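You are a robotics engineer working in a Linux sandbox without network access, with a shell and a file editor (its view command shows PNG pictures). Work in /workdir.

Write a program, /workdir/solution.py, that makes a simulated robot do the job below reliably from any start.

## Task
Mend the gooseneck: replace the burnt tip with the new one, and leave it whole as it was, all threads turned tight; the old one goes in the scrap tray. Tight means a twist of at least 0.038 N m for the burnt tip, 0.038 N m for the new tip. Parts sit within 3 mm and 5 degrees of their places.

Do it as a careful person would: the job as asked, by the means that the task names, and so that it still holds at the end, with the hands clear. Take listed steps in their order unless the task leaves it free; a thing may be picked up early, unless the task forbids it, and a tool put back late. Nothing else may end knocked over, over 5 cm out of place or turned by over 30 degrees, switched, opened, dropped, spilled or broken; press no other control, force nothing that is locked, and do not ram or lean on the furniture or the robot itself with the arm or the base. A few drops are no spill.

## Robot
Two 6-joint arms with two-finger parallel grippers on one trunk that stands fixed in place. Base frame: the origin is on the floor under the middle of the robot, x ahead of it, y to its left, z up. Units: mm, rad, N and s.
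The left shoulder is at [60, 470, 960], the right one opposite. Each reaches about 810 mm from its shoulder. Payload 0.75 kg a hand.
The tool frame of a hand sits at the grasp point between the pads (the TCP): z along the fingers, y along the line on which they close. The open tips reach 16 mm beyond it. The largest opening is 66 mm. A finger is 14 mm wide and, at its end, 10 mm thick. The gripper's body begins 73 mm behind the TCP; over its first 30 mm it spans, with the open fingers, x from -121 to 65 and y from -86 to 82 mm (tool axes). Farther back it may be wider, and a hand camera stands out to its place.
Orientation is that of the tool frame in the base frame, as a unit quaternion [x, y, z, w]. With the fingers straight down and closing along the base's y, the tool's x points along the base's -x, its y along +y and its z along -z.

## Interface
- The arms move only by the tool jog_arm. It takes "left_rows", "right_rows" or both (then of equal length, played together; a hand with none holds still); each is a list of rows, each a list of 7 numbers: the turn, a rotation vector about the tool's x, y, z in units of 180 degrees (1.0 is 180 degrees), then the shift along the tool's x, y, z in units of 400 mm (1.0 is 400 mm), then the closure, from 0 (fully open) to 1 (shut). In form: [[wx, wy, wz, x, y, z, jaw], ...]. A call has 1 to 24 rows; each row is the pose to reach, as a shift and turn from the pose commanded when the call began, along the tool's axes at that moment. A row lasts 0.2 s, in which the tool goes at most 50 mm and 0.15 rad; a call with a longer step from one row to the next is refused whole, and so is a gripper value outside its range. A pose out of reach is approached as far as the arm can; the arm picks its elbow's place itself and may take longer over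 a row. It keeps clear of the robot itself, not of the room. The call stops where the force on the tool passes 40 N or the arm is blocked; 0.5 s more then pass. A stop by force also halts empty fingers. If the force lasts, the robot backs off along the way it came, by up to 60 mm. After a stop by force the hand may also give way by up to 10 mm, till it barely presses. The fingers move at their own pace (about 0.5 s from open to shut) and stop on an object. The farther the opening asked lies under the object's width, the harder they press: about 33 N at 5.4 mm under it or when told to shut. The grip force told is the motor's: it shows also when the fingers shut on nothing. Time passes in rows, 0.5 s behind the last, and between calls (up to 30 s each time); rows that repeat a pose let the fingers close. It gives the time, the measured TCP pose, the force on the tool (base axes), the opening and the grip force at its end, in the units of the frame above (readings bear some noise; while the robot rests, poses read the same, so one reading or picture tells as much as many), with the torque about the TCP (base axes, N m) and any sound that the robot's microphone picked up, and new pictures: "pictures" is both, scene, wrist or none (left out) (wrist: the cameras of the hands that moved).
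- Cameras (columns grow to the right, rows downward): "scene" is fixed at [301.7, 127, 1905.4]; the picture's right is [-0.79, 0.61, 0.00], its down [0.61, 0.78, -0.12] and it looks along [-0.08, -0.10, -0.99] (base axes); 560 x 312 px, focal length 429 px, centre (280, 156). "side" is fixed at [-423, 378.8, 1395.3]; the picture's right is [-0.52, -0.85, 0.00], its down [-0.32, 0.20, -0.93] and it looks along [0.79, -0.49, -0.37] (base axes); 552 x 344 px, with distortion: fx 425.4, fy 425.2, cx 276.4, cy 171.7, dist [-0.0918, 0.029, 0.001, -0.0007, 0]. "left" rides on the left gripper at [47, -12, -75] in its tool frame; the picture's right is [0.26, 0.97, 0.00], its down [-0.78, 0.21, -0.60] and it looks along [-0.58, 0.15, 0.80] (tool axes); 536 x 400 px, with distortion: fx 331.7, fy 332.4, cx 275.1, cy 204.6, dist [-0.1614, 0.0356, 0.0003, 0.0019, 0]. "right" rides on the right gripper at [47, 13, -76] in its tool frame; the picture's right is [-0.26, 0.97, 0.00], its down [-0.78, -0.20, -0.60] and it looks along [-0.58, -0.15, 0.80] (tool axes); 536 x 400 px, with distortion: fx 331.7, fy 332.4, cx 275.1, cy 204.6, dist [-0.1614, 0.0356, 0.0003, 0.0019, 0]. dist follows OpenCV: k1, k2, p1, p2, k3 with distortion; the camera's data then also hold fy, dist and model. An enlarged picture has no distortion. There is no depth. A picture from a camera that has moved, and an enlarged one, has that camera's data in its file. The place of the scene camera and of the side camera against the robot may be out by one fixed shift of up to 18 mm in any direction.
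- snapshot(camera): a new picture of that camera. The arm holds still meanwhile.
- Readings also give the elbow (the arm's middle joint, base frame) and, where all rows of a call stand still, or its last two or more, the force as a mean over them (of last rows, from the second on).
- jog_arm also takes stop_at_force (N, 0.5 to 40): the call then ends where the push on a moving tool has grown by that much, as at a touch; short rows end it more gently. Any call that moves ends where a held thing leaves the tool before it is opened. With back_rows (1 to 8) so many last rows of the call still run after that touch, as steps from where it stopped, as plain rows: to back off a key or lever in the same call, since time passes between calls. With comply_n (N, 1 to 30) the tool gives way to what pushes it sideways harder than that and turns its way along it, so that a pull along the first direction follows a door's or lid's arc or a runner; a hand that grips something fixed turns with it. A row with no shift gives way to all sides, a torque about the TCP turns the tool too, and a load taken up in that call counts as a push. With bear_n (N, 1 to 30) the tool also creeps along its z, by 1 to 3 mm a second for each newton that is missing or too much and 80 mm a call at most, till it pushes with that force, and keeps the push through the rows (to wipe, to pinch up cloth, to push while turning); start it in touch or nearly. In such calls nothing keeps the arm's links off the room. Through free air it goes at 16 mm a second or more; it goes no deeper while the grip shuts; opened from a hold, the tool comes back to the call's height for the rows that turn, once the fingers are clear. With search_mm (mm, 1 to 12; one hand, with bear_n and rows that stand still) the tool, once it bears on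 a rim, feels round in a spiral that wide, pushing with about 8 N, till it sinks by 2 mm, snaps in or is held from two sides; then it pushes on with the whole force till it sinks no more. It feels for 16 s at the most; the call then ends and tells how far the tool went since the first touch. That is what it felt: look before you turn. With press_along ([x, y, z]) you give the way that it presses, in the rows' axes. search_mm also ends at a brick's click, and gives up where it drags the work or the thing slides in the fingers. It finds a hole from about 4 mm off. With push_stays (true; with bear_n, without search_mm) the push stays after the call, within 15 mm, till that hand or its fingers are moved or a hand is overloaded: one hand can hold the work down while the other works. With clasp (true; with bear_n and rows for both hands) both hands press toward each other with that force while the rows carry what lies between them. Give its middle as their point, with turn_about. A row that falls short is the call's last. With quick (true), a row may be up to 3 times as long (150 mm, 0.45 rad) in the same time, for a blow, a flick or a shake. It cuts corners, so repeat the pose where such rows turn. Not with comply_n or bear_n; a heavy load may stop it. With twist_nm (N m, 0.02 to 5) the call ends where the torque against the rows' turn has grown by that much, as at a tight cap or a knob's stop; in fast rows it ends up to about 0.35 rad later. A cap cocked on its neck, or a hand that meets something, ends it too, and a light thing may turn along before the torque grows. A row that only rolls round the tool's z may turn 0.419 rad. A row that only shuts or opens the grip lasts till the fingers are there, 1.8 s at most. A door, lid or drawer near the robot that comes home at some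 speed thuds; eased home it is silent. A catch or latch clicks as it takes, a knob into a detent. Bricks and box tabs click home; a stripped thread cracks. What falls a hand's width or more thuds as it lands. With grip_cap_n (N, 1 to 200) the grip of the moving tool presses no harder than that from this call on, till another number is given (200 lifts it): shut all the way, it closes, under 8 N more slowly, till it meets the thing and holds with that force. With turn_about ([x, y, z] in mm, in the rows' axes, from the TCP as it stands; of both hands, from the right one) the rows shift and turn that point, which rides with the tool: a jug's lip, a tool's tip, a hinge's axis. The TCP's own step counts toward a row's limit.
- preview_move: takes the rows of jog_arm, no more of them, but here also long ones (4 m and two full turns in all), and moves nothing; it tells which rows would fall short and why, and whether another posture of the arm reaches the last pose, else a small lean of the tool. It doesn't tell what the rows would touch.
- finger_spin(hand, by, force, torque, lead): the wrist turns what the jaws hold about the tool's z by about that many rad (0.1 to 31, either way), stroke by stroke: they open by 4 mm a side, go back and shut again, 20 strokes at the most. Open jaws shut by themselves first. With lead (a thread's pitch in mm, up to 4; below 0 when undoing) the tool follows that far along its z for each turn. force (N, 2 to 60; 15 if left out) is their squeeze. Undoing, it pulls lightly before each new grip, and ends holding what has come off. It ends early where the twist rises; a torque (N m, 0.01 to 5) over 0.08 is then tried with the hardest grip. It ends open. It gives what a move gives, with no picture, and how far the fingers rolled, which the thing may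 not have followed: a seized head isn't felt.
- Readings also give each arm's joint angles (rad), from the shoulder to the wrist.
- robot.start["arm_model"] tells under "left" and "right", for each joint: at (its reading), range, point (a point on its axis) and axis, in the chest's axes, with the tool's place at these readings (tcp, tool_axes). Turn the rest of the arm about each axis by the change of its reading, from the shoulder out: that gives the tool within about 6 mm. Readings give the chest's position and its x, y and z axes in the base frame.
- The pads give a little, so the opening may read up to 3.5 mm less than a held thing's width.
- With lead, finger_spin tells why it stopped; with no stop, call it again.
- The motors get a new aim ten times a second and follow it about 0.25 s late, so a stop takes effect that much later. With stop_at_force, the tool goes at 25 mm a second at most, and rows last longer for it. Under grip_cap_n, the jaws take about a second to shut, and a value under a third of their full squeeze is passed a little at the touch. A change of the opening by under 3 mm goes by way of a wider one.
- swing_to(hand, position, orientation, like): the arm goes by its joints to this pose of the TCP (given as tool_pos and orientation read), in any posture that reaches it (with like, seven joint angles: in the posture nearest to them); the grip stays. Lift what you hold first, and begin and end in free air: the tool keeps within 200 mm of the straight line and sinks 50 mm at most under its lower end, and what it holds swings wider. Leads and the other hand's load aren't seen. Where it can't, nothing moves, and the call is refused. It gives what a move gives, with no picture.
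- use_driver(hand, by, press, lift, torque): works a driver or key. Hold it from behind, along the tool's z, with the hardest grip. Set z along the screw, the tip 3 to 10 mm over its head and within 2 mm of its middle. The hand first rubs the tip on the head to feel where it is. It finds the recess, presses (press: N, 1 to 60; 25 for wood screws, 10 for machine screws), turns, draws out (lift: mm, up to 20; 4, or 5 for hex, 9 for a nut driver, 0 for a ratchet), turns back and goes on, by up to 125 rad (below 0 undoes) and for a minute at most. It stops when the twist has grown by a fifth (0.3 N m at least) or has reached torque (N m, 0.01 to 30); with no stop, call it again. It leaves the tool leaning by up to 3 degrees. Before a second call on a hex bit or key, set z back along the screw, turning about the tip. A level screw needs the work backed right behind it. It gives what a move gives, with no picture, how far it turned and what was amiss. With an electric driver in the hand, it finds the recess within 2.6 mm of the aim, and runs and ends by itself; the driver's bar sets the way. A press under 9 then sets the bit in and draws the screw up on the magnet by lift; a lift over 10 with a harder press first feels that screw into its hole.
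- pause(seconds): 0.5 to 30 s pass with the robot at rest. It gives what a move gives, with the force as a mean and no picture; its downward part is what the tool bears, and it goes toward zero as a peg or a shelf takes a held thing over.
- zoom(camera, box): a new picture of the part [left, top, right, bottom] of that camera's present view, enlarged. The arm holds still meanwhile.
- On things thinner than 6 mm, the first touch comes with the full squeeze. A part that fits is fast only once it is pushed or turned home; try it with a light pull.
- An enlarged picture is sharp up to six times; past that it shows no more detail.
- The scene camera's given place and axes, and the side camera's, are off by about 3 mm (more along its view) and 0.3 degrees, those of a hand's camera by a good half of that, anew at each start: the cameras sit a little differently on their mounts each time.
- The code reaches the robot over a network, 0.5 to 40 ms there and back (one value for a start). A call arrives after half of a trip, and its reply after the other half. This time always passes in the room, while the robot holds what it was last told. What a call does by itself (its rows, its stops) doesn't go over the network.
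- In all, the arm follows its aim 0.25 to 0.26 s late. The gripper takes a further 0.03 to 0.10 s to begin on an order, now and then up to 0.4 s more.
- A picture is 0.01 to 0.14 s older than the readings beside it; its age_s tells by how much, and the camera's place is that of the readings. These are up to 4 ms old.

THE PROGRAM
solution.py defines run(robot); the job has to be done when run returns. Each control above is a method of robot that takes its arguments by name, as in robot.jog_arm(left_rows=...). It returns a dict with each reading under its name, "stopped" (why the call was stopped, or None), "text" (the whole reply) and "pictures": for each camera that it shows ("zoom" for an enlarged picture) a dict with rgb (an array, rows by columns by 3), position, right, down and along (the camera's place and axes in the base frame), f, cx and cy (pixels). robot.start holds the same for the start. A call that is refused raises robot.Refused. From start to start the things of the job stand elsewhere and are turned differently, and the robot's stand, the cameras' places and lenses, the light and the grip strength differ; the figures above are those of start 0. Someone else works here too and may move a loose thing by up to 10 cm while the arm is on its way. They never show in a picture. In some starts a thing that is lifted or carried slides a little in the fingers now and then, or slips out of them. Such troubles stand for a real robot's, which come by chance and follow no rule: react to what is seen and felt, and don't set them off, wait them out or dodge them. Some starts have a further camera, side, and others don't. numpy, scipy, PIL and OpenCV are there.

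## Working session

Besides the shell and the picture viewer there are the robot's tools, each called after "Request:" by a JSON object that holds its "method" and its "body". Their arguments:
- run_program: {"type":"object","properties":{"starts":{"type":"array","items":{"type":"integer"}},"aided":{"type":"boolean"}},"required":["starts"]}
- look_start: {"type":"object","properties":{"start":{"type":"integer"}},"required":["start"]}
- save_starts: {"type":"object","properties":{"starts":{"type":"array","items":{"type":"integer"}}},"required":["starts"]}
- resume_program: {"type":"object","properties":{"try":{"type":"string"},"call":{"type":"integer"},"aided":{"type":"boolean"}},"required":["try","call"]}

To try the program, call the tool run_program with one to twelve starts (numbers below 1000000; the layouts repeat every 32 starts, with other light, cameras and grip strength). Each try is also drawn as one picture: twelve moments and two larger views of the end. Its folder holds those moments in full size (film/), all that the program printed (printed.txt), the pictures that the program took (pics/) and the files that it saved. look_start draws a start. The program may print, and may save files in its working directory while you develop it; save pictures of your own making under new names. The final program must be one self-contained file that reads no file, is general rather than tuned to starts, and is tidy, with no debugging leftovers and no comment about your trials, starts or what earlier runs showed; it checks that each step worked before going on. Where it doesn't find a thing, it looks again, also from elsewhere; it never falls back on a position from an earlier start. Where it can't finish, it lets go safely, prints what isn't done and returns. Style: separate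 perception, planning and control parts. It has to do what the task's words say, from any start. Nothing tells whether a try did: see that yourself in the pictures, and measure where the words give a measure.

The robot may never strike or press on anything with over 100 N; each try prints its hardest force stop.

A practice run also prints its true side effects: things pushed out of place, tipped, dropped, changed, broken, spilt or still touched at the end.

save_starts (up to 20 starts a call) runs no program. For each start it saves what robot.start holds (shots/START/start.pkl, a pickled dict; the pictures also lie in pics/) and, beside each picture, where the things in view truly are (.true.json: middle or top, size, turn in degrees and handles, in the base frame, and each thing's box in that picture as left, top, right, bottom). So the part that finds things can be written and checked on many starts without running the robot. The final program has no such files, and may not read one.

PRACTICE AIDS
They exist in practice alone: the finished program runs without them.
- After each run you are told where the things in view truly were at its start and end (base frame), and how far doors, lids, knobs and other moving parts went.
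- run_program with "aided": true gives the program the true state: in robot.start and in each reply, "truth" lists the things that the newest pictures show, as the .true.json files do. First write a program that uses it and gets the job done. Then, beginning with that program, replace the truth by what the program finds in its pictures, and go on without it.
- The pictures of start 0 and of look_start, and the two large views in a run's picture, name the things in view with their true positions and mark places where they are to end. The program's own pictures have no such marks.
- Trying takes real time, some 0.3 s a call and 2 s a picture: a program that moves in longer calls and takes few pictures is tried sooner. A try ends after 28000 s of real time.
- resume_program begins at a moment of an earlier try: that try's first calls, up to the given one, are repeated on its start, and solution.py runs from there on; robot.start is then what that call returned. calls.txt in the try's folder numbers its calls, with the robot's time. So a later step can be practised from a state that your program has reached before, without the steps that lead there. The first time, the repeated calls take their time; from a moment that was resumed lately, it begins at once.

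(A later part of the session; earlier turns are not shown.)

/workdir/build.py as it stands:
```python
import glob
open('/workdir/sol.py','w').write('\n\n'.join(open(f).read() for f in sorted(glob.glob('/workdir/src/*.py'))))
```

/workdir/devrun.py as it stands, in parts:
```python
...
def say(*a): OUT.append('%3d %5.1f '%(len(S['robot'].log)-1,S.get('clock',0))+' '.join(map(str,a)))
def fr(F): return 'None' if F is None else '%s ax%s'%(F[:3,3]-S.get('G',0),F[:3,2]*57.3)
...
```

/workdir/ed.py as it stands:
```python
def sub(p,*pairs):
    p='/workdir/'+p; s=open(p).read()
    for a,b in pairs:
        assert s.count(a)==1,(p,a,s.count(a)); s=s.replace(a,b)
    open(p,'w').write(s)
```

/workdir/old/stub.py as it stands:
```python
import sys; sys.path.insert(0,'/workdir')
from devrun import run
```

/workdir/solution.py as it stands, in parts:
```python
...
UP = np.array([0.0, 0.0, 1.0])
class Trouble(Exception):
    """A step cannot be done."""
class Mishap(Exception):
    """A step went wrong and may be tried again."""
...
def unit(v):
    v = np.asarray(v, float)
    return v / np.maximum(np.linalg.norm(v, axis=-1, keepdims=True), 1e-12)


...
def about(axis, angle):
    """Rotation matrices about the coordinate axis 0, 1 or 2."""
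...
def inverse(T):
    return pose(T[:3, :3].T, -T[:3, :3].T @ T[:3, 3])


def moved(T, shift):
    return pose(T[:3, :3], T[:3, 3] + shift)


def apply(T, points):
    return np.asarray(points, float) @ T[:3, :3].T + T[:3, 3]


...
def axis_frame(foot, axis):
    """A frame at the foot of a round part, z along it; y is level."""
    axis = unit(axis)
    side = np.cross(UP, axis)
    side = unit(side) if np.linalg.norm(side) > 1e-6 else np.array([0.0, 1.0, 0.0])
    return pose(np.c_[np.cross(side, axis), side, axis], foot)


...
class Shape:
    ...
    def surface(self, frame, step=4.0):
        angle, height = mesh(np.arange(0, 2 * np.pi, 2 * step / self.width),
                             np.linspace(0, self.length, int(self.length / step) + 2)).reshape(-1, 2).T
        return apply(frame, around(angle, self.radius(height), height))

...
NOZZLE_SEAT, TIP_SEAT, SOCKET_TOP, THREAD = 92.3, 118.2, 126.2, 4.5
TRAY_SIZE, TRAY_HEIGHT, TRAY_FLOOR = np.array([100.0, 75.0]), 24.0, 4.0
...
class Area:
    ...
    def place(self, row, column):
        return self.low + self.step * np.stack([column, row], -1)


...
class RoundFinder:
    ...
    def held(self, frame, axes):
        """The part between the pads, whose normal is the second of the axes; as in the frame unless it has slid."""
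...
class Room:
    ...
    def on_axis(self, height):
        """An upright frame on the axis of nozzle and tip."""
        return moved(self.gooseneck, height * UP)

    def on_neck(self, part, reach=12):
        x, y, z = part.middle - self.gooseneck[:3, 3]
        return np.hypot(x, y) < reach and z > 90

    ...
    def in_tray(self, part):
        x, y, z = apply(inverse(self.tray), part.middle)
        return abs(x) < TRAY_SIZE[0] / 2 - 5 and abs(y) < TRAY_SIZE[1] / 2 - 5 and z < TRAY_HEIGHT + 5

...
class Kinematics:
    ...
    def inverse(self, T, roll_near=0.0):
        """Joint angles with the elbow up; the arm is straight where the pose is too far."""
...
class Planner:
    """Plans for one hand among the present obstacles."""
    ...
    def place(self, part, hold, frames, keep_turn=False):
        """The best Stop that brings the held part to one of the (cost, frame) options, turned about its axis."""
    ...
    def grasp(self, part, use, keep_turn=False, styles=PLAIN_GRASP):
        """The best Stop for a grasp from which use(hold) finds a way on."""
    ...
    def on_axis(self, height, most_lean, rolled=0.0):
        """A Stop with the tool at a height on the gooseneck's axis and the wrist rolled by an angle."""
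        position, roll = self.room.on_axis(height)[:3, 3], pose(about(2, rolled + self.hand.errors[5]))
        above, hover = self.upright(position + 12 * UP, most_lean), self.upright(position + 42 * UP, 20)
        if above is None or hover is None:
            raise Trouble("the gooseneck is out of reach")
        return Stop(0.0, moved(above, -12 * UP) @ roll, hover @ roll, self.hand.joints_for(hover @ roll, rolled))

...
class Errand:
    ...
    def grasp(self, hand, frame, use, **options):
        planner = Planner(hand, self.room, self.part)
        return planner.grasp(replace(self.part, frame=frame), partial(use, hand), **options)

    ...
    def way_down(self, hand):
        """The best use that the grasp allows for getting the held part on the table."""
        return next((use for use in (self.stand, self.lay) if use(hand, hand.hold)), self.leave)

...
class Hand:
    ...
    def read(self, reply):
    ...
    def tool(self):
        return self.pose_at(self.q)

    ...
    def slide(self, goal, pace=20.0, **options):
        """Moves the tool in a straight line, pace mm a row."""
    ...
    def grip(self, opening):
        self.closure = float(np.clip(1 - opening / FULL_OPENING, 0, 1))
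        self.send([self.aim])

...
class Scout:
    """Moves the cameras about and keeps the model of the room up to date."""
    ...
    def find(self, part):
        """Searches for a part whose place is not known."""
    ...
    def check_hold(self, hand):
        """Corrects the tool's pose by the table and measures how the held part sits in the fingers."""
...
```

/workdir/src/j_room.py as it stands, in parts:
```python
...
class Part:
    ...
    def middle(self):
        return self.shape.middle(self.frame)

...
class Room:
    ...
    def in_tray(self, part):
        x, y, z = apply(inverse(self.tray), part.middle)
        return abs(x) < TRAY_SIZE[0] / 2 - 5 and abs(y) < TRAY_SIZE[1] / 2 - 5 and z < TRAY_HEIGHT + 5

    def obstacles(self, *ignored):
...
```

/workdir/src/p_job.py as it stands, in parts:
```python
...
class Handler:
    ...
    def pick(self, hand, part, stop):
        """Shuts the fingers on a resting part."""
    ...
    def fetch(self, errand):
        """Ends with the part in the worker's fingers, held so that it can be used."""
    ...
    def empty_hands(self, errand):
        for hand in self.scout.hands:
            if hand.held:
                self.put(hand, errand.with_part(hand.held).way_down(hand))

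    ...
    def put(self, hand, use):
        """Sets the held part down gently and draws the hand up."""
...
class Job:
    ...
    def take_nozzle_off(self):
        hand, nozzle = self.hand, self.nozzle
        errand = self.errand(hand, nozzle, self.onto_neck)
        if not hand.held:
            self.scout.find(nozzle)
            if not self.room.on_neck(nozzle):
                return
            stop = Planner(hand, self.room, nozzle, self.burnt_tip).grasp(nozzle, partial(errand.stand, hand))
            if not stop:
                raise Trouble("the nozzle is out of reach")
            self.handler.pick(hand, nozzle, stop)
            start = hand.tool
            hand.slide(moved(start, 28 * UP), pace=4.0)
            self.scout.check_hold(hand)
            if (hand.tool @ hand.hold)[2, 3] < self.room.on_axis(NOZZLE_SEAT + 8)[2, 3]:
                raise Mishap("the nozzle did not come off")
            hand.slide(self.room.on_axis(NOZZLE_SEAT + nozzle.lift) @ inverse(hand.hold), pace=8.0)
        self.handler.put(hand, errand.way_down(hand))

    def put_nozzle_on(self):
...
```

```bash
cd /workdir; python3 - <<'E'
from ed import sub
sub('src/p_job.py',
('''        hand, nozzle = self.hand, self.nozzle
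        errand = self.errand(hand, nozzle, self.onto_neck)
        if not hand.held:
            self.scout.find(nozzle)
            if not self.room.on_neck(nozzle):
                return
            stop = Planner(hand, self.room, nozzle, self.burnt_tip).grasp(nozzle, partial(errand.stand, hand))
            if not stop:
                raise Trouble("the nozzle is out of reach")
            self.handler.pick(hand, nozzle, stop)
            start = hand.tool
            hand.slide(moved(start, 28 * UP), pace=4.0)
            self.scout.check_hold(hand)
            if (hand.tool @ hand.hold)[2, 3] < self.room.on_axis(NOZZLE_SEAT + 8)[2, 3]:
                raise Mishap("the nozzle did not come off")
            hand.slide(self.room.on_axis(NOZZLE_SEAT + nozzle.lift) @ inverse(hand.hold), pace=8.0)
        self.handler.put(hand, errand.way_down(hand))
''','''        """Ends with the nozzle neither on the gooseneck nor in the tray, and the hands empty."""
        nozzle, errand = self.nozzle, self.errand(self.hand, self.nozzle, self.onto_neck)
        self.scout.find(nozzle)
        if nozzle.resting and self.room.on_neck(nozzle):
            self.pull_nozzle(errand)
        elif nozzle.resting and self.room.in_tray(nozzle):
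            self.handler.fetch(errand)
        self.handler.empty_hands(errand)

    def pull_nozzle(self, errand):
        hand, nozzle = self.hand, self.nozzle
        stop = Planner(hand, self.room, nozzle, self.burnt_tip).grasp(nozzle, partial(errand.stand, hand))
        if not stop:
            raise Trouble("the nozzle is out of reach")
        self.handler.pick(hand, nozzle, stop)
        hand.slide(moved(hand.tool, 28 * UP), pace=4.0)
        self.scout.check_hold(hand)
        if (hand.tool @ hand.hold)[2, 3] < self.room.on_axis(NOZZLE_SEAT + 8)[2, 3]:
            raise Mishap("the nozzle did not come off")
        hand.slide(self.room.on_axis(NOZZLE_SEAT + nozzle.lift) @ inverse(hand.hold), pace=8.0)
'''))
s=open('devrun.py').read()
s+='''
# ---- test of the recovery code: the harness lets the nozzle go over the tray
if os.path.exists('/workdir/tray.flag'):
    _travel2=Scout.travel
    def travel2(self,hand,joints):
        if hand.held and hand.held.name=='nozzle' and not S.get('dropped'):
            S['dropped']=1; rng=np.random.default_rng(zlib.crc32(self.robot.start['pictures']['scene']['rgb'].tobytes())); part=hand.held
            spot=apply(self.room.tray,[rng.uniform(-35,35),rng.uniform(-22,22),42])
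            axis=unit(np.r_[rng.normal(0,0.15,2),1])
            stop=Planner(hand,self.room).place(part,hand.hold,[(0,axis_frame(spot,axis))])
            if stop:
                _travel2(self,hand,stop.joints); hand.slide(stop.tool)
                say('DROP',part.name,fr(hand.tool@hand.hold)); hand.held=None; hand.grip(part.shape.width+25); hand.slide(stop.hover); hand.held=part; hand.grip(0)
        return _travel2(self,hand,joints)
    Scout.travel=travel2
'''
open('devrun.py','w').write(s)
E
python3 build.py; touch tray.flag; echo 620 > cap.txt; cp old/stub.py solution.py
```

```text
(no output)
```

Request:
{"method": "run_program", "body": {"starts": [320,322,323,324,325,326], "aided": true}}

```text
start 320: the program ran to its end; ended at 712 s after 429 calls; force stops 0; side effects: none; picture: runs/044_start320/film.png
truly, at the start (base frame, mm): new tip middle [254.0, 51.0, 868.0], turned -151.0 degrees; push-on nozzle middle [350.0, 0.0, 975.0], turned -90.0 degrees; burnt tip middle [350.0, 0.0, 986.0], turned -90.0 degrees; scrap top [374.0, 188.0, 854.0], turned -68.0 degrees; scrap tray middle [374.0, 188.0, 862.0], turned -68.0 degrees; wire brush middle [560.0, 50.0, 870.0], turned -85.0 degrees; steel test strip middle [575.0, 300.0, 853.0], turned -95.0 degrees
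truly, at the end (base frame, mm): new tip middle [350.0, 0.0, 986.0], turned -1.0 degrees; push-on nozzle middle [350.0, 0.0, 975.0], turned 136.0 degrees; burnt tip middle [379.0, 184.0, 859.0], turned -138.0 degrees; scrap top [372.0, 191.0, 854.0], turned -68.0 degrees; steel test strip middle [580.0, 460.0, 853.0], turned -87.0 degrees; scrap tray middle [372.0, 191.0, 862.0], turned -68.0 degrees; steel test strip middle [575.0, 300.0, 853.0], turned -95.0 degrees
truly, parts that move: torch trigger slides from 0 (shut) to 3 (open) mm: -0 at the start, -0 to -0 on the way, -0 at the end
Mishap in taking the nozzle off: the nozzle slipped out of the fingers.
The gooseneck is mended.

start 322: the program ran to its end; ended at 433 s after 286 calls; force stops 0; side effects: none; picture: runs/044_start322/film.png
truly, at the start (base frame, mm): new tip middle [263.0, -142.0, 868.0], turned 78.0 degrees; push-on nozzle middle [350.0, -50.0, 975.0], turned -90.0 degrees; burnt tip middle [350.0, -50.0, 986.0], turned -90.0 degrees; scrap top [427.0, 115.0, 854.0], turned -100.0 degrees; scrap tray middle [427.0, 115.0, 862.0], turned -100.0 degrees; wire brush middle [560.0, 0.0, 870.0], turned -85.0 degrees
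truly, at the end (base frame, mm): new tip middle [350.0, -50.0, 986.0], turned -140.0 degrees; push-on nozzle middle [350.0, -50.0, 975.0], turned -90.0 degrees; burnt tip middle [416.0, 114.0, 859.0], turned -21.0 degrees; scrap top [427.0, 115.0, 854.0], turned -100.0 degrees; steel test strip middle [580.0, 410.0, 853.0], turned -87.0 degrees
truly, parts that move: torch trigger slides from 0 (shut) to 3 (open) mm: -0 at the start, -0 to -0 on the way, -0 at the end
The gooseneck is mended.

start 323: the program ran to its end; ended at 431 s after 293 calls; force stops 0; side effects: none; picture: runs/044_start323/film.png
truly, at the start (base frame, mm): new tip middle [297.0, -89.0, 868.0], turned -22.0 degrees; push-on nozzle middle [400.0, -100.0, 975.0], turned -90.0 degrees; scrap top [438.0, 112.0, 854.0], turned -114.0 degrees; scrap tray middle [438.0, 112.0, 862.0], turned -114.0 degrees
truly, at the end (base frame, mm): new tip middle [400.0, -100.0, 986.0], turned 139.0 degrees; push-on nozzle middle [400.0, -100.0, 975.0], turned -90.0 degrees; burnt tip middle [432.0, 111.0, 859.0], turned -71.0 degrees; scrap top [438.0, 112.0, 854.0], turned -114.0 degrees
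truly, parts that move: torch trigger slides from 0 (shut) to 3 (open) mm: -0 at the start, -0 to -0 on the way, -0 at the end
The gooseneck is mended.

start 324: the program ran to its end; ended at 439 s after 294 calls; force stops 0; side effects: none; picture: runs/044_start324/film.png
truly, at the start (base frame, mm): new tip middle [463.0, 30.0, 868.0], turned 169.0 degrees; push-on nozzle middle [350.0, -100.0, 975.0], turned -90.0 degrees; burnt tip middle [350.0, -100.0, 986.0], turned -90.0 degrees; scrap top [393.0, 112.0, 854.0], turned -85.0 degrees; scrap tray middle [393.0, 112.0, 862.0], turned -85.0 degrees; wire brush middle [560.0, -50.0, 870.0], turned -85.0 degrees; steel test strip middle [575.0, 200.0, 853.0], turned -95.0 degrees
truly, at the end (base frame, mm): new tip middle [350.0, -100.0, 986.0], turned -30.0 degrees; push-on nozzle middle [350.0, -101.0, 975.0], turned -90.0 degrees; burnt tip middle [383.0, 107.0, 859.0], turned -64.0 degrees; scrap top [393.0, 112.0, 854.0], turned -85.0 degrees; steel test strip middle [580.0, 360.0, 853.0], turned -87.0 degrees
truly, parts that move: torch trigger slides from 0 (shut) to 3 (open) mm: -0 at the start, -0 to -0 on the way, -0 at the end
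The gooseneck is mended.

start 325: the program ran to its end; ended at 420 s after 281 calls; force stops 0; side effects: none; picture: runs/044_start325/film.png
truly, at the start (base frame, mm): new tip middle [439.0, -168.0, 868.0], turned -96.0 degrees; push-on nozzle middle [350.0, -100.0, 975.0], turned -90.0 degrees; burnt tip middle [350.0, -100.0, 986.0], turned -90.0 degrees; scrap top [416.0, 105.0, 854.0], turned -99.0 degrees; scrap tray middle [416.0, 105.0, 862.0], turned -99.0 degrees; wire brush middle [560.0, -50.0, 870.0], turned -85.0 degrees; steel test strip middle [575.0, 200.0, 853.0], turned -95.0 degrees
truly, at the end (base frame, mm): new tip middle [350.0, -100.0, 986.0], turned 76.0 degrees; push-on nozzle middle [350.0, -100.0, 975.0], turned -90.0 degrees; burnt tip middle [419.0, 97.0, 859.0], turned 16.0 degrees; scrap top [416.0, 105.0, 854.0], turned -99.0 degrees; steel test strip middle [580.0, 360.0, 853.0], turned -87.0 degrees
truly, parts that move: torch trigger slides from 0 (shut) to 3 (open) mm: -0 at the start, -0 to -0 on the way, -0 at the end
The gooseneck is mended.

start 326: the program ran to its end; ended at 505 s after 326 calls; force stops 0; side effects: none; picture: runs/044_start326/film.png
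truly, at the start (base frame, mm): new tip middle [260.0, -92.0, 855.0], turned 92.0 degrees; push-on nozzle middle [350.0, -150.0, 975.0], turned -90.0 degrees; scrap top [452.0, -187.0, 854.0], turned -140.0 degrees; scrap tray middle [452.0, -187.0, 862.0], turned -140.0 degrees; wire brush middle [560.0, -100.0, 870.0], turned -85.0 degrees
truly, at the end (base frame, mm): new tip middle [350.0, -150.0, 986.0], turned -8.0 degrees; push-on nozzle middle [350.0, -150.0, 975.0], turned -105.0 degrees; burnt tip middle [460.0, -182.0, 859.0], turned -87.0 degrees; scrap top [453.0, -186.0, 854.0], turned -139.0 degrees; scrap tray middle [453.0, -186.0, 862.0], turned -139.0 degrees; steel test strip middle [580.0, 310.0, 853.0], turned -87.0 degrees
truly, parts that move: torch trigger slides from 0 (shut) to 3 (open) mm: -0 at the start, -0 to -0 on the way, -0 at the end
Mishap in taking the nozzle off: the nozzle slipped out of the fingers.
The gooseneck is mended.
```

```bash
cd /workdir; cp old/sol038.py solution.py; for f in runs/044*/trace.txt; do echo $f; grep -E 'DROP|measure nozzle|pick .* nozzle|PRINT' $f | cut -c1-150 | head -12; done
```

```text
runs/044_start320/trace.txt
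 26  42.4 pick left nozzle [ 0.   0.  92.3] ax[ 0.   0.  57.3] lean 10 cost 1.5 [-1.   0.6  0.7 -0.   1.7  0. ]
 45 100.2 DROP nozzle [ 29.  192.3  42.5] ax[ 9.1 -9.9 55.7]
 48 104.0 PRINT Mishap in taking the nozzle off: the nozzle slipped out of the fingers.
 65 124.1 measure nozzle [ 20.8 202.5  12. ] True 0.81/0.66 [ 39.6 179.1  15.8] ax[-37.9  43.    0.1]
 65 124.1 pick left nozzle [ 39.6 179.1  15.8] ax[-37.9  43.    0.1] lean 0 cost 1.6 [-0.7  0.2  1.7  0.   1.3  0.1]
 94 205.7 pick left nozzle [134.5  93.4  12.1] ax[-15.6  55.1  -0. ] lean 30 cost 1.9 [-0.6  0.4  1.5 -0.4  0.9 -2.2]
125 273.4 pick left nozzle [-74.8 174.3  -0. ] ax[-0.  -0.  57.3] lean 20 cost 2.7 [-1.   0.3  1.5  0.   1.6  0.1]
371 622.1 pick left nozzle [126.1 125.5   0. ] ax[-0.  -0.  57.3] lean 10 cost 0.9 [-0.7  0.8  0.7  0.2  1.8 -2. ]
429 712.0 PRINT The gooseneck is mended.
runs/044_start322/trace.txt
 26  44.4 pick right nozzle [ 0.   0.  92.3] ax[ 0.   0.  57.3] lean 5 cost 0.8 [ 1.   0.5  0.9  0.   1.7 -0.1]
236 360.3 pick right nozzle [ 74.5 -74.9   0.1] ax[-0.  -0.  57.3] lean 5 cost 0.1 [ 0.8  0.4  1.3  0.   1.3 -0. ]
286 432.5 PRINT The gooseneck is mended.
runs/044_start323/trace.txt
 26  43.6 pick right nozzle [ 0.   0.  92.3] ax[ 0.   0.  57.3] lean 5 cost 0.8 [ 0.8  0.5  0.9 -0.   1.7  0.1]
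243 360.1 pick right nozzle [ 75.8 -76.1  -0.1] ax[ 0.  -0.  57.3] lean 5 cost 0.1 [ 0.6  0.5  1.2  0.   1.4 -0.2]
293 431.0 PRINT The gooseneck is mended.
runs/044_start324/trace.txt
 28  45.6 pick right nozzle [ 0.   0.  92.3] ax[ 0.   0.  57.3] lean -0 cost 0.6 [ 0.9  0.4  1.1 -0.   1.7  0.1]
248 373.3 pick right nozzle [ 75.  -74.7   0.1] ax[-0.  -0.  57.3] lean -0 cost 0.0 [ 0.7  0.4  1.4  0.   1.4 -0.1]
294 438.8 PRINT The gooseneck is mended.
runs/044_start325/trace.txt
 26  45.4 pick right nozzle [ 0.   0.  92.3] ax[ 0.   0.  57.3] lean -0 cost 0.6 [ 0.9  0.4  1.1 -0.   1.7  0.1]
232 349.4 pick right nozzle [124.2 -24.4  -0.1] ax[ 0.   0.  57.3] lean -0 cost 0.0 [ 0.7  0.7  0.9 -0.   1.6 -0.1]
281 419.9 PRINT The gooseneck is mended.
runs/044_start326/trace.txt
 25  41.3 pick right nozzle [ 0.   0.  92.3] ax[ 0.   0.  57.3] lean -0 cost 0.7 [ 0.8  0.2  1.3 -0.   1.6  0.1]
 44  83.3 DROP nozzle [ 78.7 -38.3  38.9] ax[-5.8  1.  57. ]
 47  87.2 PRINT Mishap in taking the nozzle off: the nozzle slipped out of the fingers.
 65 112.6 measure nozzle [ 79.  -46.7  32.5] True 0.77/0.82 [ 79.  -44.2   3.9] ax[ 0.   0.  57.3]
276 433.6 pick right nozzle [ 79.  -44.2   3.9] ax[ 0.   0.  57.3] lean 5 cost 0.2 [0.6 0.4 1.4 0.1 1.4 1.5]
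326 505.3 PRINT The gooseneck is mended.
```

```bash
cd /workdir; python3 - <<'E'
from ed import sub
sub('src/j_room.py',
('''        x, y, z = apply(inverse(self.tray), part.middle)
        return abs(x) < TRAY_SIZE[0] / 2 - 5 and abs(y) < TRAY_SIZE[1] / 2 - 5 and z < TRAY_HEIGHT + 5
''','''        frame = inverse(self.tray) @ part.frame
        between_walls = (abs(part.shape.middle(frame)[:2]) < TRAY_SIZE / 2 - 5).all()
        return between_walls and part.shape.surface(frame)[:, 2].min() < TRAY_HEIGHT - 5
'''))
sub('devrun.py',("rng.uniform(-22,22),42])","rng.uniform(-22,22),48])"),("rng.normal(0,0.15,2),1]","rng.normal(0,0.3,2),1]"),
("place(part,hand.hold,[(0,axis_frame(spot,axis))])","place(part,hand.hold,[(k,axis_frame(spot,about(2,k)@axis)) for k in range(6)])"))
E
python3 build.py; cp old/stub.py solution.py
```

```text
(no output)
```

Request:
{"method": "run_program", "body": {"starts": [328,349,343,347,350,353,352,358], "aided": true}}

```text
start 328: the program ran to its end; ended at 660 s after 391 calls; force stops 0; side effects: none; picture: runs/045_start328/film.png
truly, at the start (base frame, mm): new tip middle [347.0, -25.0, 868.0], turned -117.0 degrees; push-on nozzle middle [400.0, 50.0, 975.0], turned -90.0 degrees; scrap top [511.0, 195.0, 854.0], turned -78.0 degrees; scrap tray middle [511.0, 195.0, 862.0], turned -78.0 degrees; wire brush middle [610.0, 100.0, 870.0], turned -85.0 degrees
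truly, at the end (base frame, mm): new tip middle [400.0, 50.0, 986.0], turned 73.0 degrees; push-on nozzle middle [400.0, 50.0, 975.0], turned 8.0 degrees; burnt tip middle [502.0, 199.0, 859.0], turned -118.0 degrees; scrap top [512.0, 200.0, 854.0], turned -76.0 degrees
truly, parts that move: torch trigger slides from 0 (shut) to 3 (open) mm: -0 at the start, -0 to -0 on the way, -0 at the end
Mishap in taking the nozzle off: the nozzle slipped out of the fingers.
The gooseneck is mended.

start 349: the program ran to its end; ended at 752 s after 448 calls; force stops 0; side effects: none; picture: runs/045_start349/film.png
truly, at the start (base frame, mm): new tip middle [449.0, -74.0, 868.0], turned -12.0 degrees; push-on nozzle middle [350.0, 0.0, 975.0], turned -90.0 degrees; scrap top [326.0, 189.0, 854.0], turned -109.0 degrees; scrap tray middle [326.0, 189.0, 862.0], turned -109.0 degrees; wire brush middle [560.0, 50.0, 870.0], turned -85.0 degrees
truly, at the end (base frame, mm): new tip middle [350.0, 0.0, 986.0], turned 105.0 degrees; push-on nozzle middle [350.0, 0.0, 975.0], turned 106.0 degrees; burnt tip middle [329.0, 179.0, 859.0], turned 46.0 degrees; scrap top [326.0, 190.0, 854.0], turned -109.0 degrees; scrap tray middle [326.0, 190.0, 862.0], turned -109.0 degrees; steel test strip middle [580.0, 460.0, 853.0], turned -87.0 degrees; steel test strip middle [575.0, 300.0, 853.0], turned -95.0 degrees
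truly, parts that move: torch trigger slides from 0 (shut) to 3 (open) mm: -0 at the start, -0 to -0 on the way, -0 at the end
Mishap in taking the nozzle off: the nozzle slipped out of the fingers.
Mishap in taking the nozzle off: the nozzle has been moved.
Mishap in putting the nozzle on: the nozzle has been moved.
The gooseneck is mended.

start 343: the program ran to its end; ended at 125 s after 68 calls; force stops 0; side effects: none; picture: runs/045_start343/film.png
truly, at the start (base frame, mm): new tip middle [502.0, -200.0, 868.0], turned 13.0 degrees; push-on nozzle middle [400.0, -250.0, 975.0], turned -90.0 degrees; burnt tip middle [400.0, -250.0, 986.0], turned -90.0 degrees; scrap top [365.0, -10.0, 854.0], turned -79.0 degrees
truly, at the end (base frame, mm): new tip middle [502.0, -200.0, 868.0], turned 13.0 degrees; push-on nozzle middle [369.0, -35.0, 866.0], turned 69.0 degrees; burnt tip middle [400.0, -250.0, 986.0], turned -90.0 degrees; scrap top [366.0, -10.0, 854.0], turned -79.0 degrees
truly, parts that move: torch trigger slides from 0 (shut) to 3 (open) mm: -0 at the start, -0 to -0 on the way, -0 at the end
Mishap in taking the nozzle off: the nozzle slipped out of the fingers.
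Giving up taking the nozzle off: the nozzle lies where it cannot be grasped.
Not done: taking the nozzle off, unscrewing the burnt tip, scrapping the burnt tip, screwing the new tip in, putting the nozzle on.

start 347: the program ran to its end; ended at 127 s after 71 calls; force stops 0; side effects: none; picture: runs/045_start347/film.png
truly, at the start (base frame, mm): new tip middle [454.0, -182.0, 868.0], turned 81.0 degrees; push-on nozzle middle [400.0, -250.0, 975.0], turned -90.0 degrees; burnt tip middle [400.0, -250.0, 986.0], turned -90.0 degrees; scrap top [397.0, -79.0, 854.0], turned -90.0 degrees; scrap tray middle [397.0, -79.0, 862.0], turned -90.0 degrees
truly, at the end (base frame, mm): new tip middle [454.0, -182.0, 868.0], turned 81.0 degrees; push-on nozzle middle [399.0, -98.0, 866.0], turned 134.0 degrees; burnt tip middle [400.0, -250.0, 986.0], turned -90.0 degrees; scrap top [397.0, -79.0, 854.0], turned -89.0 degrees
truly, parts that move: torch trigger slides from 0 (shut) to 3 (open) mm: -0 at the start, -0 to -0 on the way, -0 at the end
Mishap in taking the nozzle off: the nozzle slipped out of the fingers.
Giving up taking the nozzle off: the nozzle lies where it cannot be grasped.
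Not done: taking the nozzle off, unscrewing the burnt tip, scrapping the burnt tip, screwing the new tip in, putting the nozzle on.

start 350: the program ran to its end; ended at 494 s after 330 calls; force stops 0; side effects: none; picture: runs/045_start350/film.png
truly, at the start (base frame, mm): new tip middle [411.0, -222.0, 868.0], turned 168.0 degrees; push-on nozzle middle [350.0, -200.0, 975.0], turned -90.0 degrees; scrap top [441.0, -107.0, 854.0], turned -91.0 degrees; scrap tray middle [441.0, -107.0, 862.0], turned -91.0 degrees; wire brush middle [560.0, -150.0, 870.0], turned -85.0 degrees
truly, at the end (base frame, mm): new tip middle [350.0, -200.0, 986.0], turned -8.0 degrees; push-on nozzle middle [350.0, -200.0, 975.0], turned -107.0 degrees; burnt tip middle [433.0, -111.0, 859.0], turned -48.0 degrees; scrap top [441.0, -107.0, 854.0], turned -91.0 degrees
truly, parts that move: torch trigger slides from 0 (shut) to 3 (open) mm: -0 at the start, -0 to -0 on the way, -0 at the end
Mishap in taking the nozzle off: the nozzle slipped out of the fingers.
The gooseneck is mended.

start 353: the program ran to its end; ended at 126 s after 67 calls; force stops 0; side effects: none; picture: runs/045_start353/film.png
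truly, at the start (base frame, mm): new tip middle [415.0, -130.0, 868.0], turned -104.0 degrees; push-on nozzle middle [350.0, -200.0, 975.0], turned -90.0 degrees; burnt tip middle [350.0, -200.0, 986.0], turned -90.0 degrees; scrap top [326.0, 44.0, 854.0], turned -73.0 degrees; scrap tray middle [326.0, 44.0, 862.0], turned -73.0 degrees; wire brush middle [560.0, -150.0, 870.0], turned -85.0 degrees
truly, at the end (base frame, mm): new tip middle [415.0, -130.0, 868.0], turned -104.0 degrees; push-on nozzle middle [356.0, 20.0, 879.0], turned -42.0 degrees; scrap top [326.0, 44.0, 854.0], turned -73.0 degrees
truly, parts that move: torch trigger slides from 0 (shut) to 3 (open) mm: -0 at the start, -0 to -0 on the way, -0 at the end
Mishap in taking the nozzle off: the nozzle slipped out of the fingers.
Giving up taking the nozzle off: the nozzle lies where it cannot be grasped.
Not done: taking the nozzle off, unscrewing the burnt tip, scrapping the burnt tip, screwing the new tip in, putting the nozzle on.

start 352: the program ran to its end; ended at 541 s after 353 calls; force stops 0; side effects: none; picture: runs/045_start352/film.png
truly, at the start (base frame, mm): new tip middle [254.0, 51.0, 868.0], turned -151.0 degrees; push-on nozzle middle [350.0, 0.0, 975.0], turned -90.0 degrees; scrap top [374.0, 188.0, 854.0], turned -68.0 degrees; scrap tray middle [374.0, 188.0, 862.0], turned -68.0 degrees; steel test strip middle [575.0, 300.0, 853.0], turned -95.0 degrees; wire brush middle [560.0, 50.0, 870.0], turned -85.0 degrees
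truly, at the end (base frame, mm): new tip middle [350.0, 0.0, 986.0], turned 1.0 degrees; push-on nozzle middle [350.0, 0.0, 975.0], turned -66.0 degrees; burnt tip middle [374.0, 177.0, 859.0], turned 37.0 degrees; scrap top [374.0, 188.0, 854.0], turned -68.0 degrees; steel test strip middle [580.0, 460.0, 853.0], turned -87.0 degrees; scrap tray middle [374.0, 188.0, 862.0], turned -68.0 degrees; steel test strip middle [575.0, 300.0, 853.0], turned -95.0 degrees
truly, parts that move: torch trigger slides from 0 (shut) to 3 (open) mm: -0 at the start, -0 to -0 on the way, -0 at the end
Mishap in taking the nozzle off: the nozzle slipped out of the fingers.
The gooseneck is mended.

start 358: the program ran to its end; ended at 125 s after 70 calls; force stops 0; side effects: none; picture: runs/045_start358/film.png
truly, at the start (base frame, mm): new tip middle [260.0, -92.0, 855.0], turned 92.0 degrees; push-on nozzle middle [350.0, -150.0, 975.0], turned -90.0 degrees; burnt tip middle [350.0, -150.0, 986.0], turned -90.0 degrees; scrap top [452.0, -187.0, 854.0], turned -140.0 degrees; scrap tray middle [452.0, -187.0, 862.0], turned -140.0 degrees; wire brush middle [560.0, -100.0, 870.0], turned -85.0 degrees; steel test strip middle [580.0, 310.0, 853.0], turned -87.0 degrees
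truly, at the end (base frame, mm): new tip middle [260.0, -92.0, 855.0], turned 92.0 degrees; push-on nozzle middle [434.0, -203.0, 866.0], turned 9.0 degrees; scrap top [451.0, -189.0, 854.0], turned -140.0 degrees; scrap tray middle [451.0, -189.0, 862.0], turned -140.0 degrees; steel test strip middle [580.0, 310.0, 853.0], turned -87.0 degrees
truly, parts that move: torch trigger slides from 0 (shut) to 3 (open) mm: -0 at the start, -0 to -0 on the way, -0 at the end
Mishap in taking the nozzle off: the nozzle slipped out of the fingers.
Giving up taking the nozzle off: the nozzle lies where it cannot be grasped.
Not done: taking the nozzle off, unscrewing the burnt tip, scrapping the burnt tip, screwing the new tip in, putting the nozzle on.
```

```bash
cd /workdir; cp old/sol038.py solution.py; for f in runs/045*/trace.txt; do echo $f; grep -E 'DROP|measure nozzle|pick .* nozzle|PRINT' $f | cut -c1-120 | tail -n +2 | head -9; done
```

```text
runs/045_start328/trace.txt
 47 107.2 DROP nozzle [117.7 134.1  45.7] ax[-18.8 -28.6  46. ]
 50 111.1 PRINT Mishap in taking the nozzle off: the nozzle slipped out of the fingers.
 67 131.6 measure nozzle [ 96.1 110.5  12. ] True 0.87/0.94 [108.8 131.6  14.5] ax[-22.8 -45.1  27. ]
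 67 131.6 pick left nozzle [108.8 131.6  14.5] ax[-22.8 -45.1  27. ] lean 18 cost 1.5 [-0.5  0.7  0.9 -0.3  1.5 -1.6]
 95 216.8 pick left nozzle [  5.9 173.7  11.9] ax[-57.2   3.6   0.2] lean 30 cost 1.7 [-0.8  0.   2.1  0.5  0.8  2. ]
125 281.6 pick left nozzle [-24.4 225.4  -0. ] ax[-0.   0.  57.3] lean 10 cost 0.5 [-0.6 -0.   1.9  0.   1.  -0. ]
344 585.7 pick left nozzle [-26.2 175.7   0.1] ax[ 0.  -0.  57.3] lean 15 cost 0.5 [-0.6  0.4  1.4 -0.   1.6 -0.1]
391 660.0 PRINT The gooseneck is mended.
runs/045_start343/trace.txt
 45  81.5 DROP nozzle [-37.9 240.3  46.7] ax[-23.3  -1.3  52.3]
 48  85.3 PRINT Mishap in taking the nozzle off: the nozzle slipped out of the fingers.
 65 108.4 measure nozzle [-25.5 214.7  12. ] True 0.79/0.80 [-62.9 226.8  15.9] ax[ 53.5 -20.4   0.4]
 65 108.4 PRINT Giving up taking the nozzle off: the nozzle lies where it cannot be grasped.
 68 125.2 PRINT Not done: taking the nozzle off, unscrewing the burnt tip, scrapping the burnt tip, screwing the new tip
runs/045_start347/trace.txt
 48  88.2 DROP nozzle [  3.5 191.2  43.3] ax[-21.1  -3.8  53.1]
 51  92.1 PRINT Mishap in taking the nozzle off: the nozzle slipped out of the fingers.
 68 113.8 measure nozzle [ -0.9 149.   12. ] True 0.82/0.75 [ 22.3 175.   16. ] ax[-40.8 -40.2  -0.1]
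 68 113.8 PRINT Giving up taking the nozzle off: the nozzle lies where it cannot be grasped.
 71 127.4 PRINT Not done: taking the nozzle off, unscrewing the burnt tip, scrapping the burnt tip, screwing the new tip
runs/045_start349/trace.txt
 48 104.5 DROP nozzle [ -1.6 210.3  47. ] ax[  9.3 -10.8  55.5]
 51 108.5 PRINT Mishap in taking the nozzle off: the nozzle slipped out of the fingers.
 68 129.3 measure nozzle [-22.6 178.5  32.5] True 0.85/0.91 [-19.3 169.5  16. ] ax[-19.6  53.8   0.1]
 68 129.3 pick left nozzle [-19.3 169.5  16. ] ax[-19.6  53.8   0.1] lean 0 cost 1.9 [-0.8  0.1  1.7  0.   1.2 -2.8]
 97 211.7 pick left nozzle [ 84.6 144.2  12. ] ax[-15.4  55.2   0.1] lean 30 cost 1.8 [-0.5  0.2  1.8 -0.5  0.8 -2.1]
102 225.8 PRINT Mishap in taking the nozzle off: the nozzle has been moved.
331 547.5 pick left nozzle [ 78.8 142.2  12. ] ax[-15.3  55.2   0.1] lean 30 cost 1.8 [-0.6  0.2  1.8 -0.5  0.8 -2.1]
337 572.5 PRINT Mishap in putting the nozzle on: the nozzle has been moved.
353 594.0 measure nozzle [126.7 250.3  12. ] True 0.88/0.88 [ 94.3 256.5  11.8] ax[ 56.2 -11.2   0.3]
runs/045_start350/trace.txt
 47  84.8 DROP nozzle [80.2 80.4 45. ] ax[ 19.  -27.6  46.4]
 50  88.7 PRINT Mishap in taking the nozzle off: the nozzle slipped out of the fingers.
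 69 116.7 measure nozzle [79.9 76.5 32.5] True 0.59/0.53 [80.  81.2  4.1] ax[-0.   0.  57.3]
 69 116.7 pick right nozzle [80.  81.2  4.1] ax[-0.   0.  57.3] lean -0 cost 0.1 [ 0.8  0.6  1.  -0.   1.5  0.4]
284 427.1 pick right nozzle [125.1 -75.4   0.1] ax[ 0.   0.  57.3] lean -0 cost 0.0 [ 0.4  0.4  1.4 -0.   1.4 -0.1]
330 493.6 PRINT The gooseneck is mended.
runs/045_start352/trace.txt
 46  99.0 DROP nozzle [ 30.  175.9  47.9] ax[13.  -8.  55.2]
 49 103.1 PRINT Mishap in taking the nozzle off: the nozzle slipped out of the fingers.
 67 125.1 measure nozzle [ 28.9 173.2  32.5] True 0.89/0.44 [ 28.9 176.1   3.9] ax[ 0.   0.  57.3]
 67 125.1 pick left nozzle [ 28.9 176.1   3.9] ax[ 0.   0.  57.3] lean 25 cost 1.6 [-0.7  0.6  1.1 -0.   1.9 -0. ]
295 453.5 pick left nozzle [124.1 126.6  -0. ] ax[ 0.   0.  57.3] lean 15 cost 0.5 [-0.8  0.7  0.9  0.3  1.6 -1.6]
353 541.1 PRINT The gooseneck is mended.
runs/045_start353/trace.txt
 43  78.2 DROP nozzle [  7.1 228.3  44.8] ax[-31.8  -9.9  46.6]
 46  82.0 PRINT Mishap in taking the nozzle off: the nozzle slipped out of the fingers.
 64 105.4 measure nozzle [ 13.8 222.4  12. ] True 0.93/0.91 [ -2.6 247.4  14.6] ax[ 18.  -47.7  26.3]
 64 105.4 PRINT Giving up taking the nozzle off: the nozzle lies where it cannot be grasped.
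 67 126.4 PRINT Not done: taking the nozzle off, unscrewing the burnt tip, scrapping the burnt tip, screwing the new tip
runs/045_start358/trace.txt
 46  83.7 DROP nozzle [ 94.3 -28.4  46.6] ax[ 1.6 14.  55.5]
 49  87.6 PRINT Mishap in taking the nozzle off: the nozzle slipped out of the fingers.
 66 108.7 measure nozzle [ 72.4 -66.   12. ] True 0.78/0.78 [ 78.8 -20.9  15.9] ax[  8.8 -56.6  -0.2]
 66 108.7 PRINT Giving up taking the nozzle off: the nozzle lies where it cannot be grasped.
 70 125.2 PRINT Not done: taking the nozzle off, unscrewing the burnt tip, scrapping the burnt tip, screwing the new tip
```

```bash
cd /workdir && rm -f tray.flag drops.flag && ls && python3 build.py && wc -l sol.py solution.py && diff <(cat old/sol038.py) sol.py
```

```text
__pycache__
build.py
cap.txt
dev.py
devrun.py
ed.py
exp_eval.py
exp_step.py
explib.py
fing.py
grid.py
grid2.py
kin.py
mont.py
old
pics
replay.py
runs
shots
sol.py
solution.py
src
start0
t_aim.py
t_al.py
t_al2.py
t_cal.py
t_case.py
t_cast.py
t_chain.py
t_col.py
t_data.py
t_diff.py
t_fit.py
t_hold.py
t_kin.py
t_lead.py
t_meas.py
t_nose.py
t_ov.py
t_plan.py
t_prof.py
t_r.py
t_rec.py
t_rec2.py
t_scene.py
t_scrap.py
t_settle.py
t_shape.py
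t_show.py
t_stuck.py
t_table.py
t_tight.py
t_tint.py
t_tint2.py
t_tint3.py
t_tray.py
t_truth.py
t_x.py
tint_confirm.pkl
tint_measure.pkl
truth.py
v
  2252 sol.py
  2231 solution.py
  4483 total
671a672,677
> HEADINGS = [level(angle) for angle in np.radians(range(0, 360, 15))]
> FREE_AXES = [UP, *HEADINGS]        # of a part that stands or lies on flat ground
> PROPPED_AXES = [np.cos(slope) * heading + np.sin(slope) * UP
>                 for slope in np.radians([-62, -44, -29, -15, 15, 29, 44, 62]) for heading in HEADINGS]
> 
> 
742,747c748,755
<     def resting(self, middle, ground):
<         """The part standing and lying in all directions, with its middle on the first view's ray to a point."""
<         view, length, width = self.views[0], self.shape.length, self.shape.width
<         standing, lying = (view.on_plane(view.project(middle), ground + size / 2)[0] for size in (length, width))
<         return [pose(position=standing - length / 2 * UP)] + [
<             axis_frame(lying - length / 2 * level(angle), level(angle)) for angle in np.radians(range(0, 360, 15))]
---
>     def resting(self, middle, ground, axes=FREE_AXES):
>         """Frames along the axes that touch the ground and have their middle on the first view's ray to a point."""
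>         view, frames = self.views[0], []
>         for axis in axes:
>             frame = axis_frame(-self.shape.length / 2 * axis, axis)
>             height = ground - self.shape.surface(frame)[:, 2].min()
>             frames.append(moved(frame, view.on_plane(view.project(middle), height)[0]))
>         return frames
765c773
<         """The part where it stands, lies or leans near a point, from two views."""
---
>         """The part where it stands or lies near a point, or else is propped on something; from two views."""
766a775,782
>         fit = self.closest([frame for seed in [middle, *seeds] for frame in self.resting(seed, table.z)])
>         if fit.share > 0.7 or self.coloured(fit.frame) < 0.2:
>             return fit
>         propped = self.closest(self.resting(self.shape.middle(fit.frame), table.z, PROPPED_AXES))
>         return best([fit, propped, self.closest([moved(propped.frame, -4 * UP)])])
> 
>     def closest(self, frames):
>         """The best fit that starts from rough guesses."""
768d783
<         frames = [frame for seed in [middle, *seeds] for frame in self.resting(seed, table.z)]
945,946c960,962
<         x, y, z = apply(inverse(self.tray), part.middle)
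<         return abs(x) < TRAY_SIZE[0] / 2 - 5 and abs(y) < TRAY_SIZE[1] / 2 - 5 and z < TRAY_HEIGHT + 5
---
>         frame = inverse(self.tray) @ part.frame
>         between_walls = (abs(part.shape.middle(frame)[:2]) < TRAY_SIZE / 2 - 5).all()
>         return between_walls and part.shape.surface(frame)[:, 2].min() < TRAY_HEIGHT - 5
1539,1540c1555,1559
<     def settle(self, goal, sideways=0.6, height=1.0, tries=6):
<         """Corrects the tool's place until it is within the tolerances; gives what is left."""
---
>     def settle(self, goal, sideways=0.6, height=1.0, tries=12):
>         """Corrects the tool's place until it is within the tolerances.
> 
>         Sticking joints move in jumps, so the tolerances widen from try to try: a fair result is kept.
>         """
1542c1561
<         for _ in range(tries):
---
>         for widening in 1 + 0.18 * np.arange(tries):
1544c1563
<             if np.hypot(*miss[:2]) < sideways and abs(miss[2]) < height:
---
>             if np.hypot(*miss[:2]) < widening * sideways and abs(miss[2]) < widening * height:
1548,1549c1567
<             extra += 0.7 * behind * np.array([heading > 0, heading < 0])
<         return self.tool[:3, 3] - goal[:3, 3]
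---
>             extra = np.clip(extra + 0.7 * behind * np.array([heading > 0, heading < 0]), -0.01, 0.01)
1946a1965,1974
>         """Ends with the nozzle neither on the gooseneck nor in the tray, and the hands empty."""
>         nozzle, errand = self.nozzle, self.errand(self.hand, self.nozzle, self.onto_neck)
>         self.scout.find(nozzle)
>         if nozzle.resting and self.room.on_neck(nozzle):
>             self.pull_nozzle(errand)
>         elif nozzle.resting and self.room.in_tray(nozzle):
>             self.handler.fetch(errand)
>         self.handler.empty_hands(errand)
> 
>     def pull_nozzle(self, errand):
1948,1963c1976,1984
<         errand = self.errand(hand, nozzle, self.onto_neck)
<         if not hand.held:
<             self.scout.find(nozzle)
<             if not self.room.on_neck(nozzle):
<                 return
<             stop = Planner(hand, self.room, nozzle, self.burnt_tip).grasp(nozzle, partial(errand.stand, hand))
<             if not stop:
<                 raise Trouble("the nozzle is out of reach")
<             self.handler.pick(hand, nozzle, stop)
<             start = hand.tool
<             hand.slide(moved(start, 28 * UP), pace=4.0)
<             self.scout.check_hold(hand)
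<             if (hand.tool @ hand.hold)[2, 3] < self.room.on_axis(NOZZLE_SEAT + 8)[2, 3]:
<                 raise Mishap("the nozzle did not come off")
<             hand.slide(self.room.on_axis(NOZZLE_SEAT + nozzle.lift) @ inverse(hand.hold), pace=8.0)
<         self.handler.put(hand, errand.way_down(hand))
---
>         stop = Planner(hand, self.room, nozzle, self.burnt_tip).grasp(nozzle, partial(errand.stand, hand))
>         if not stop:
>             raise Trouble("the nozzle is out of reach")
>         self.handler.pick(hand, nozzle, stop)
>         hand.slide(moved(hand.tool, 28 * UP), pace=4.0)
>         self.scout.check_hold(hand)
>         if (hand.tool @ hand.hold)[2, 3] < self.room.on_axis(NOZZLE_SEAT + 8)[2, 3]:
>             raise Mishap("the nozzle did not come off")
>         hand.slide(self.room.on_axis(NOZZLE_SEAT + nozzle.lift) @ inverse(hand.hold), pace=8.0)
2051c2072
<         hand.settle(self.screwing_stop(rolled).tool, sideways=0.8, height=1.6, tries=4)
---
>         hand.settle(self.screwing_stop(rolled).tool, sideways=0.8, height=1.4)
```

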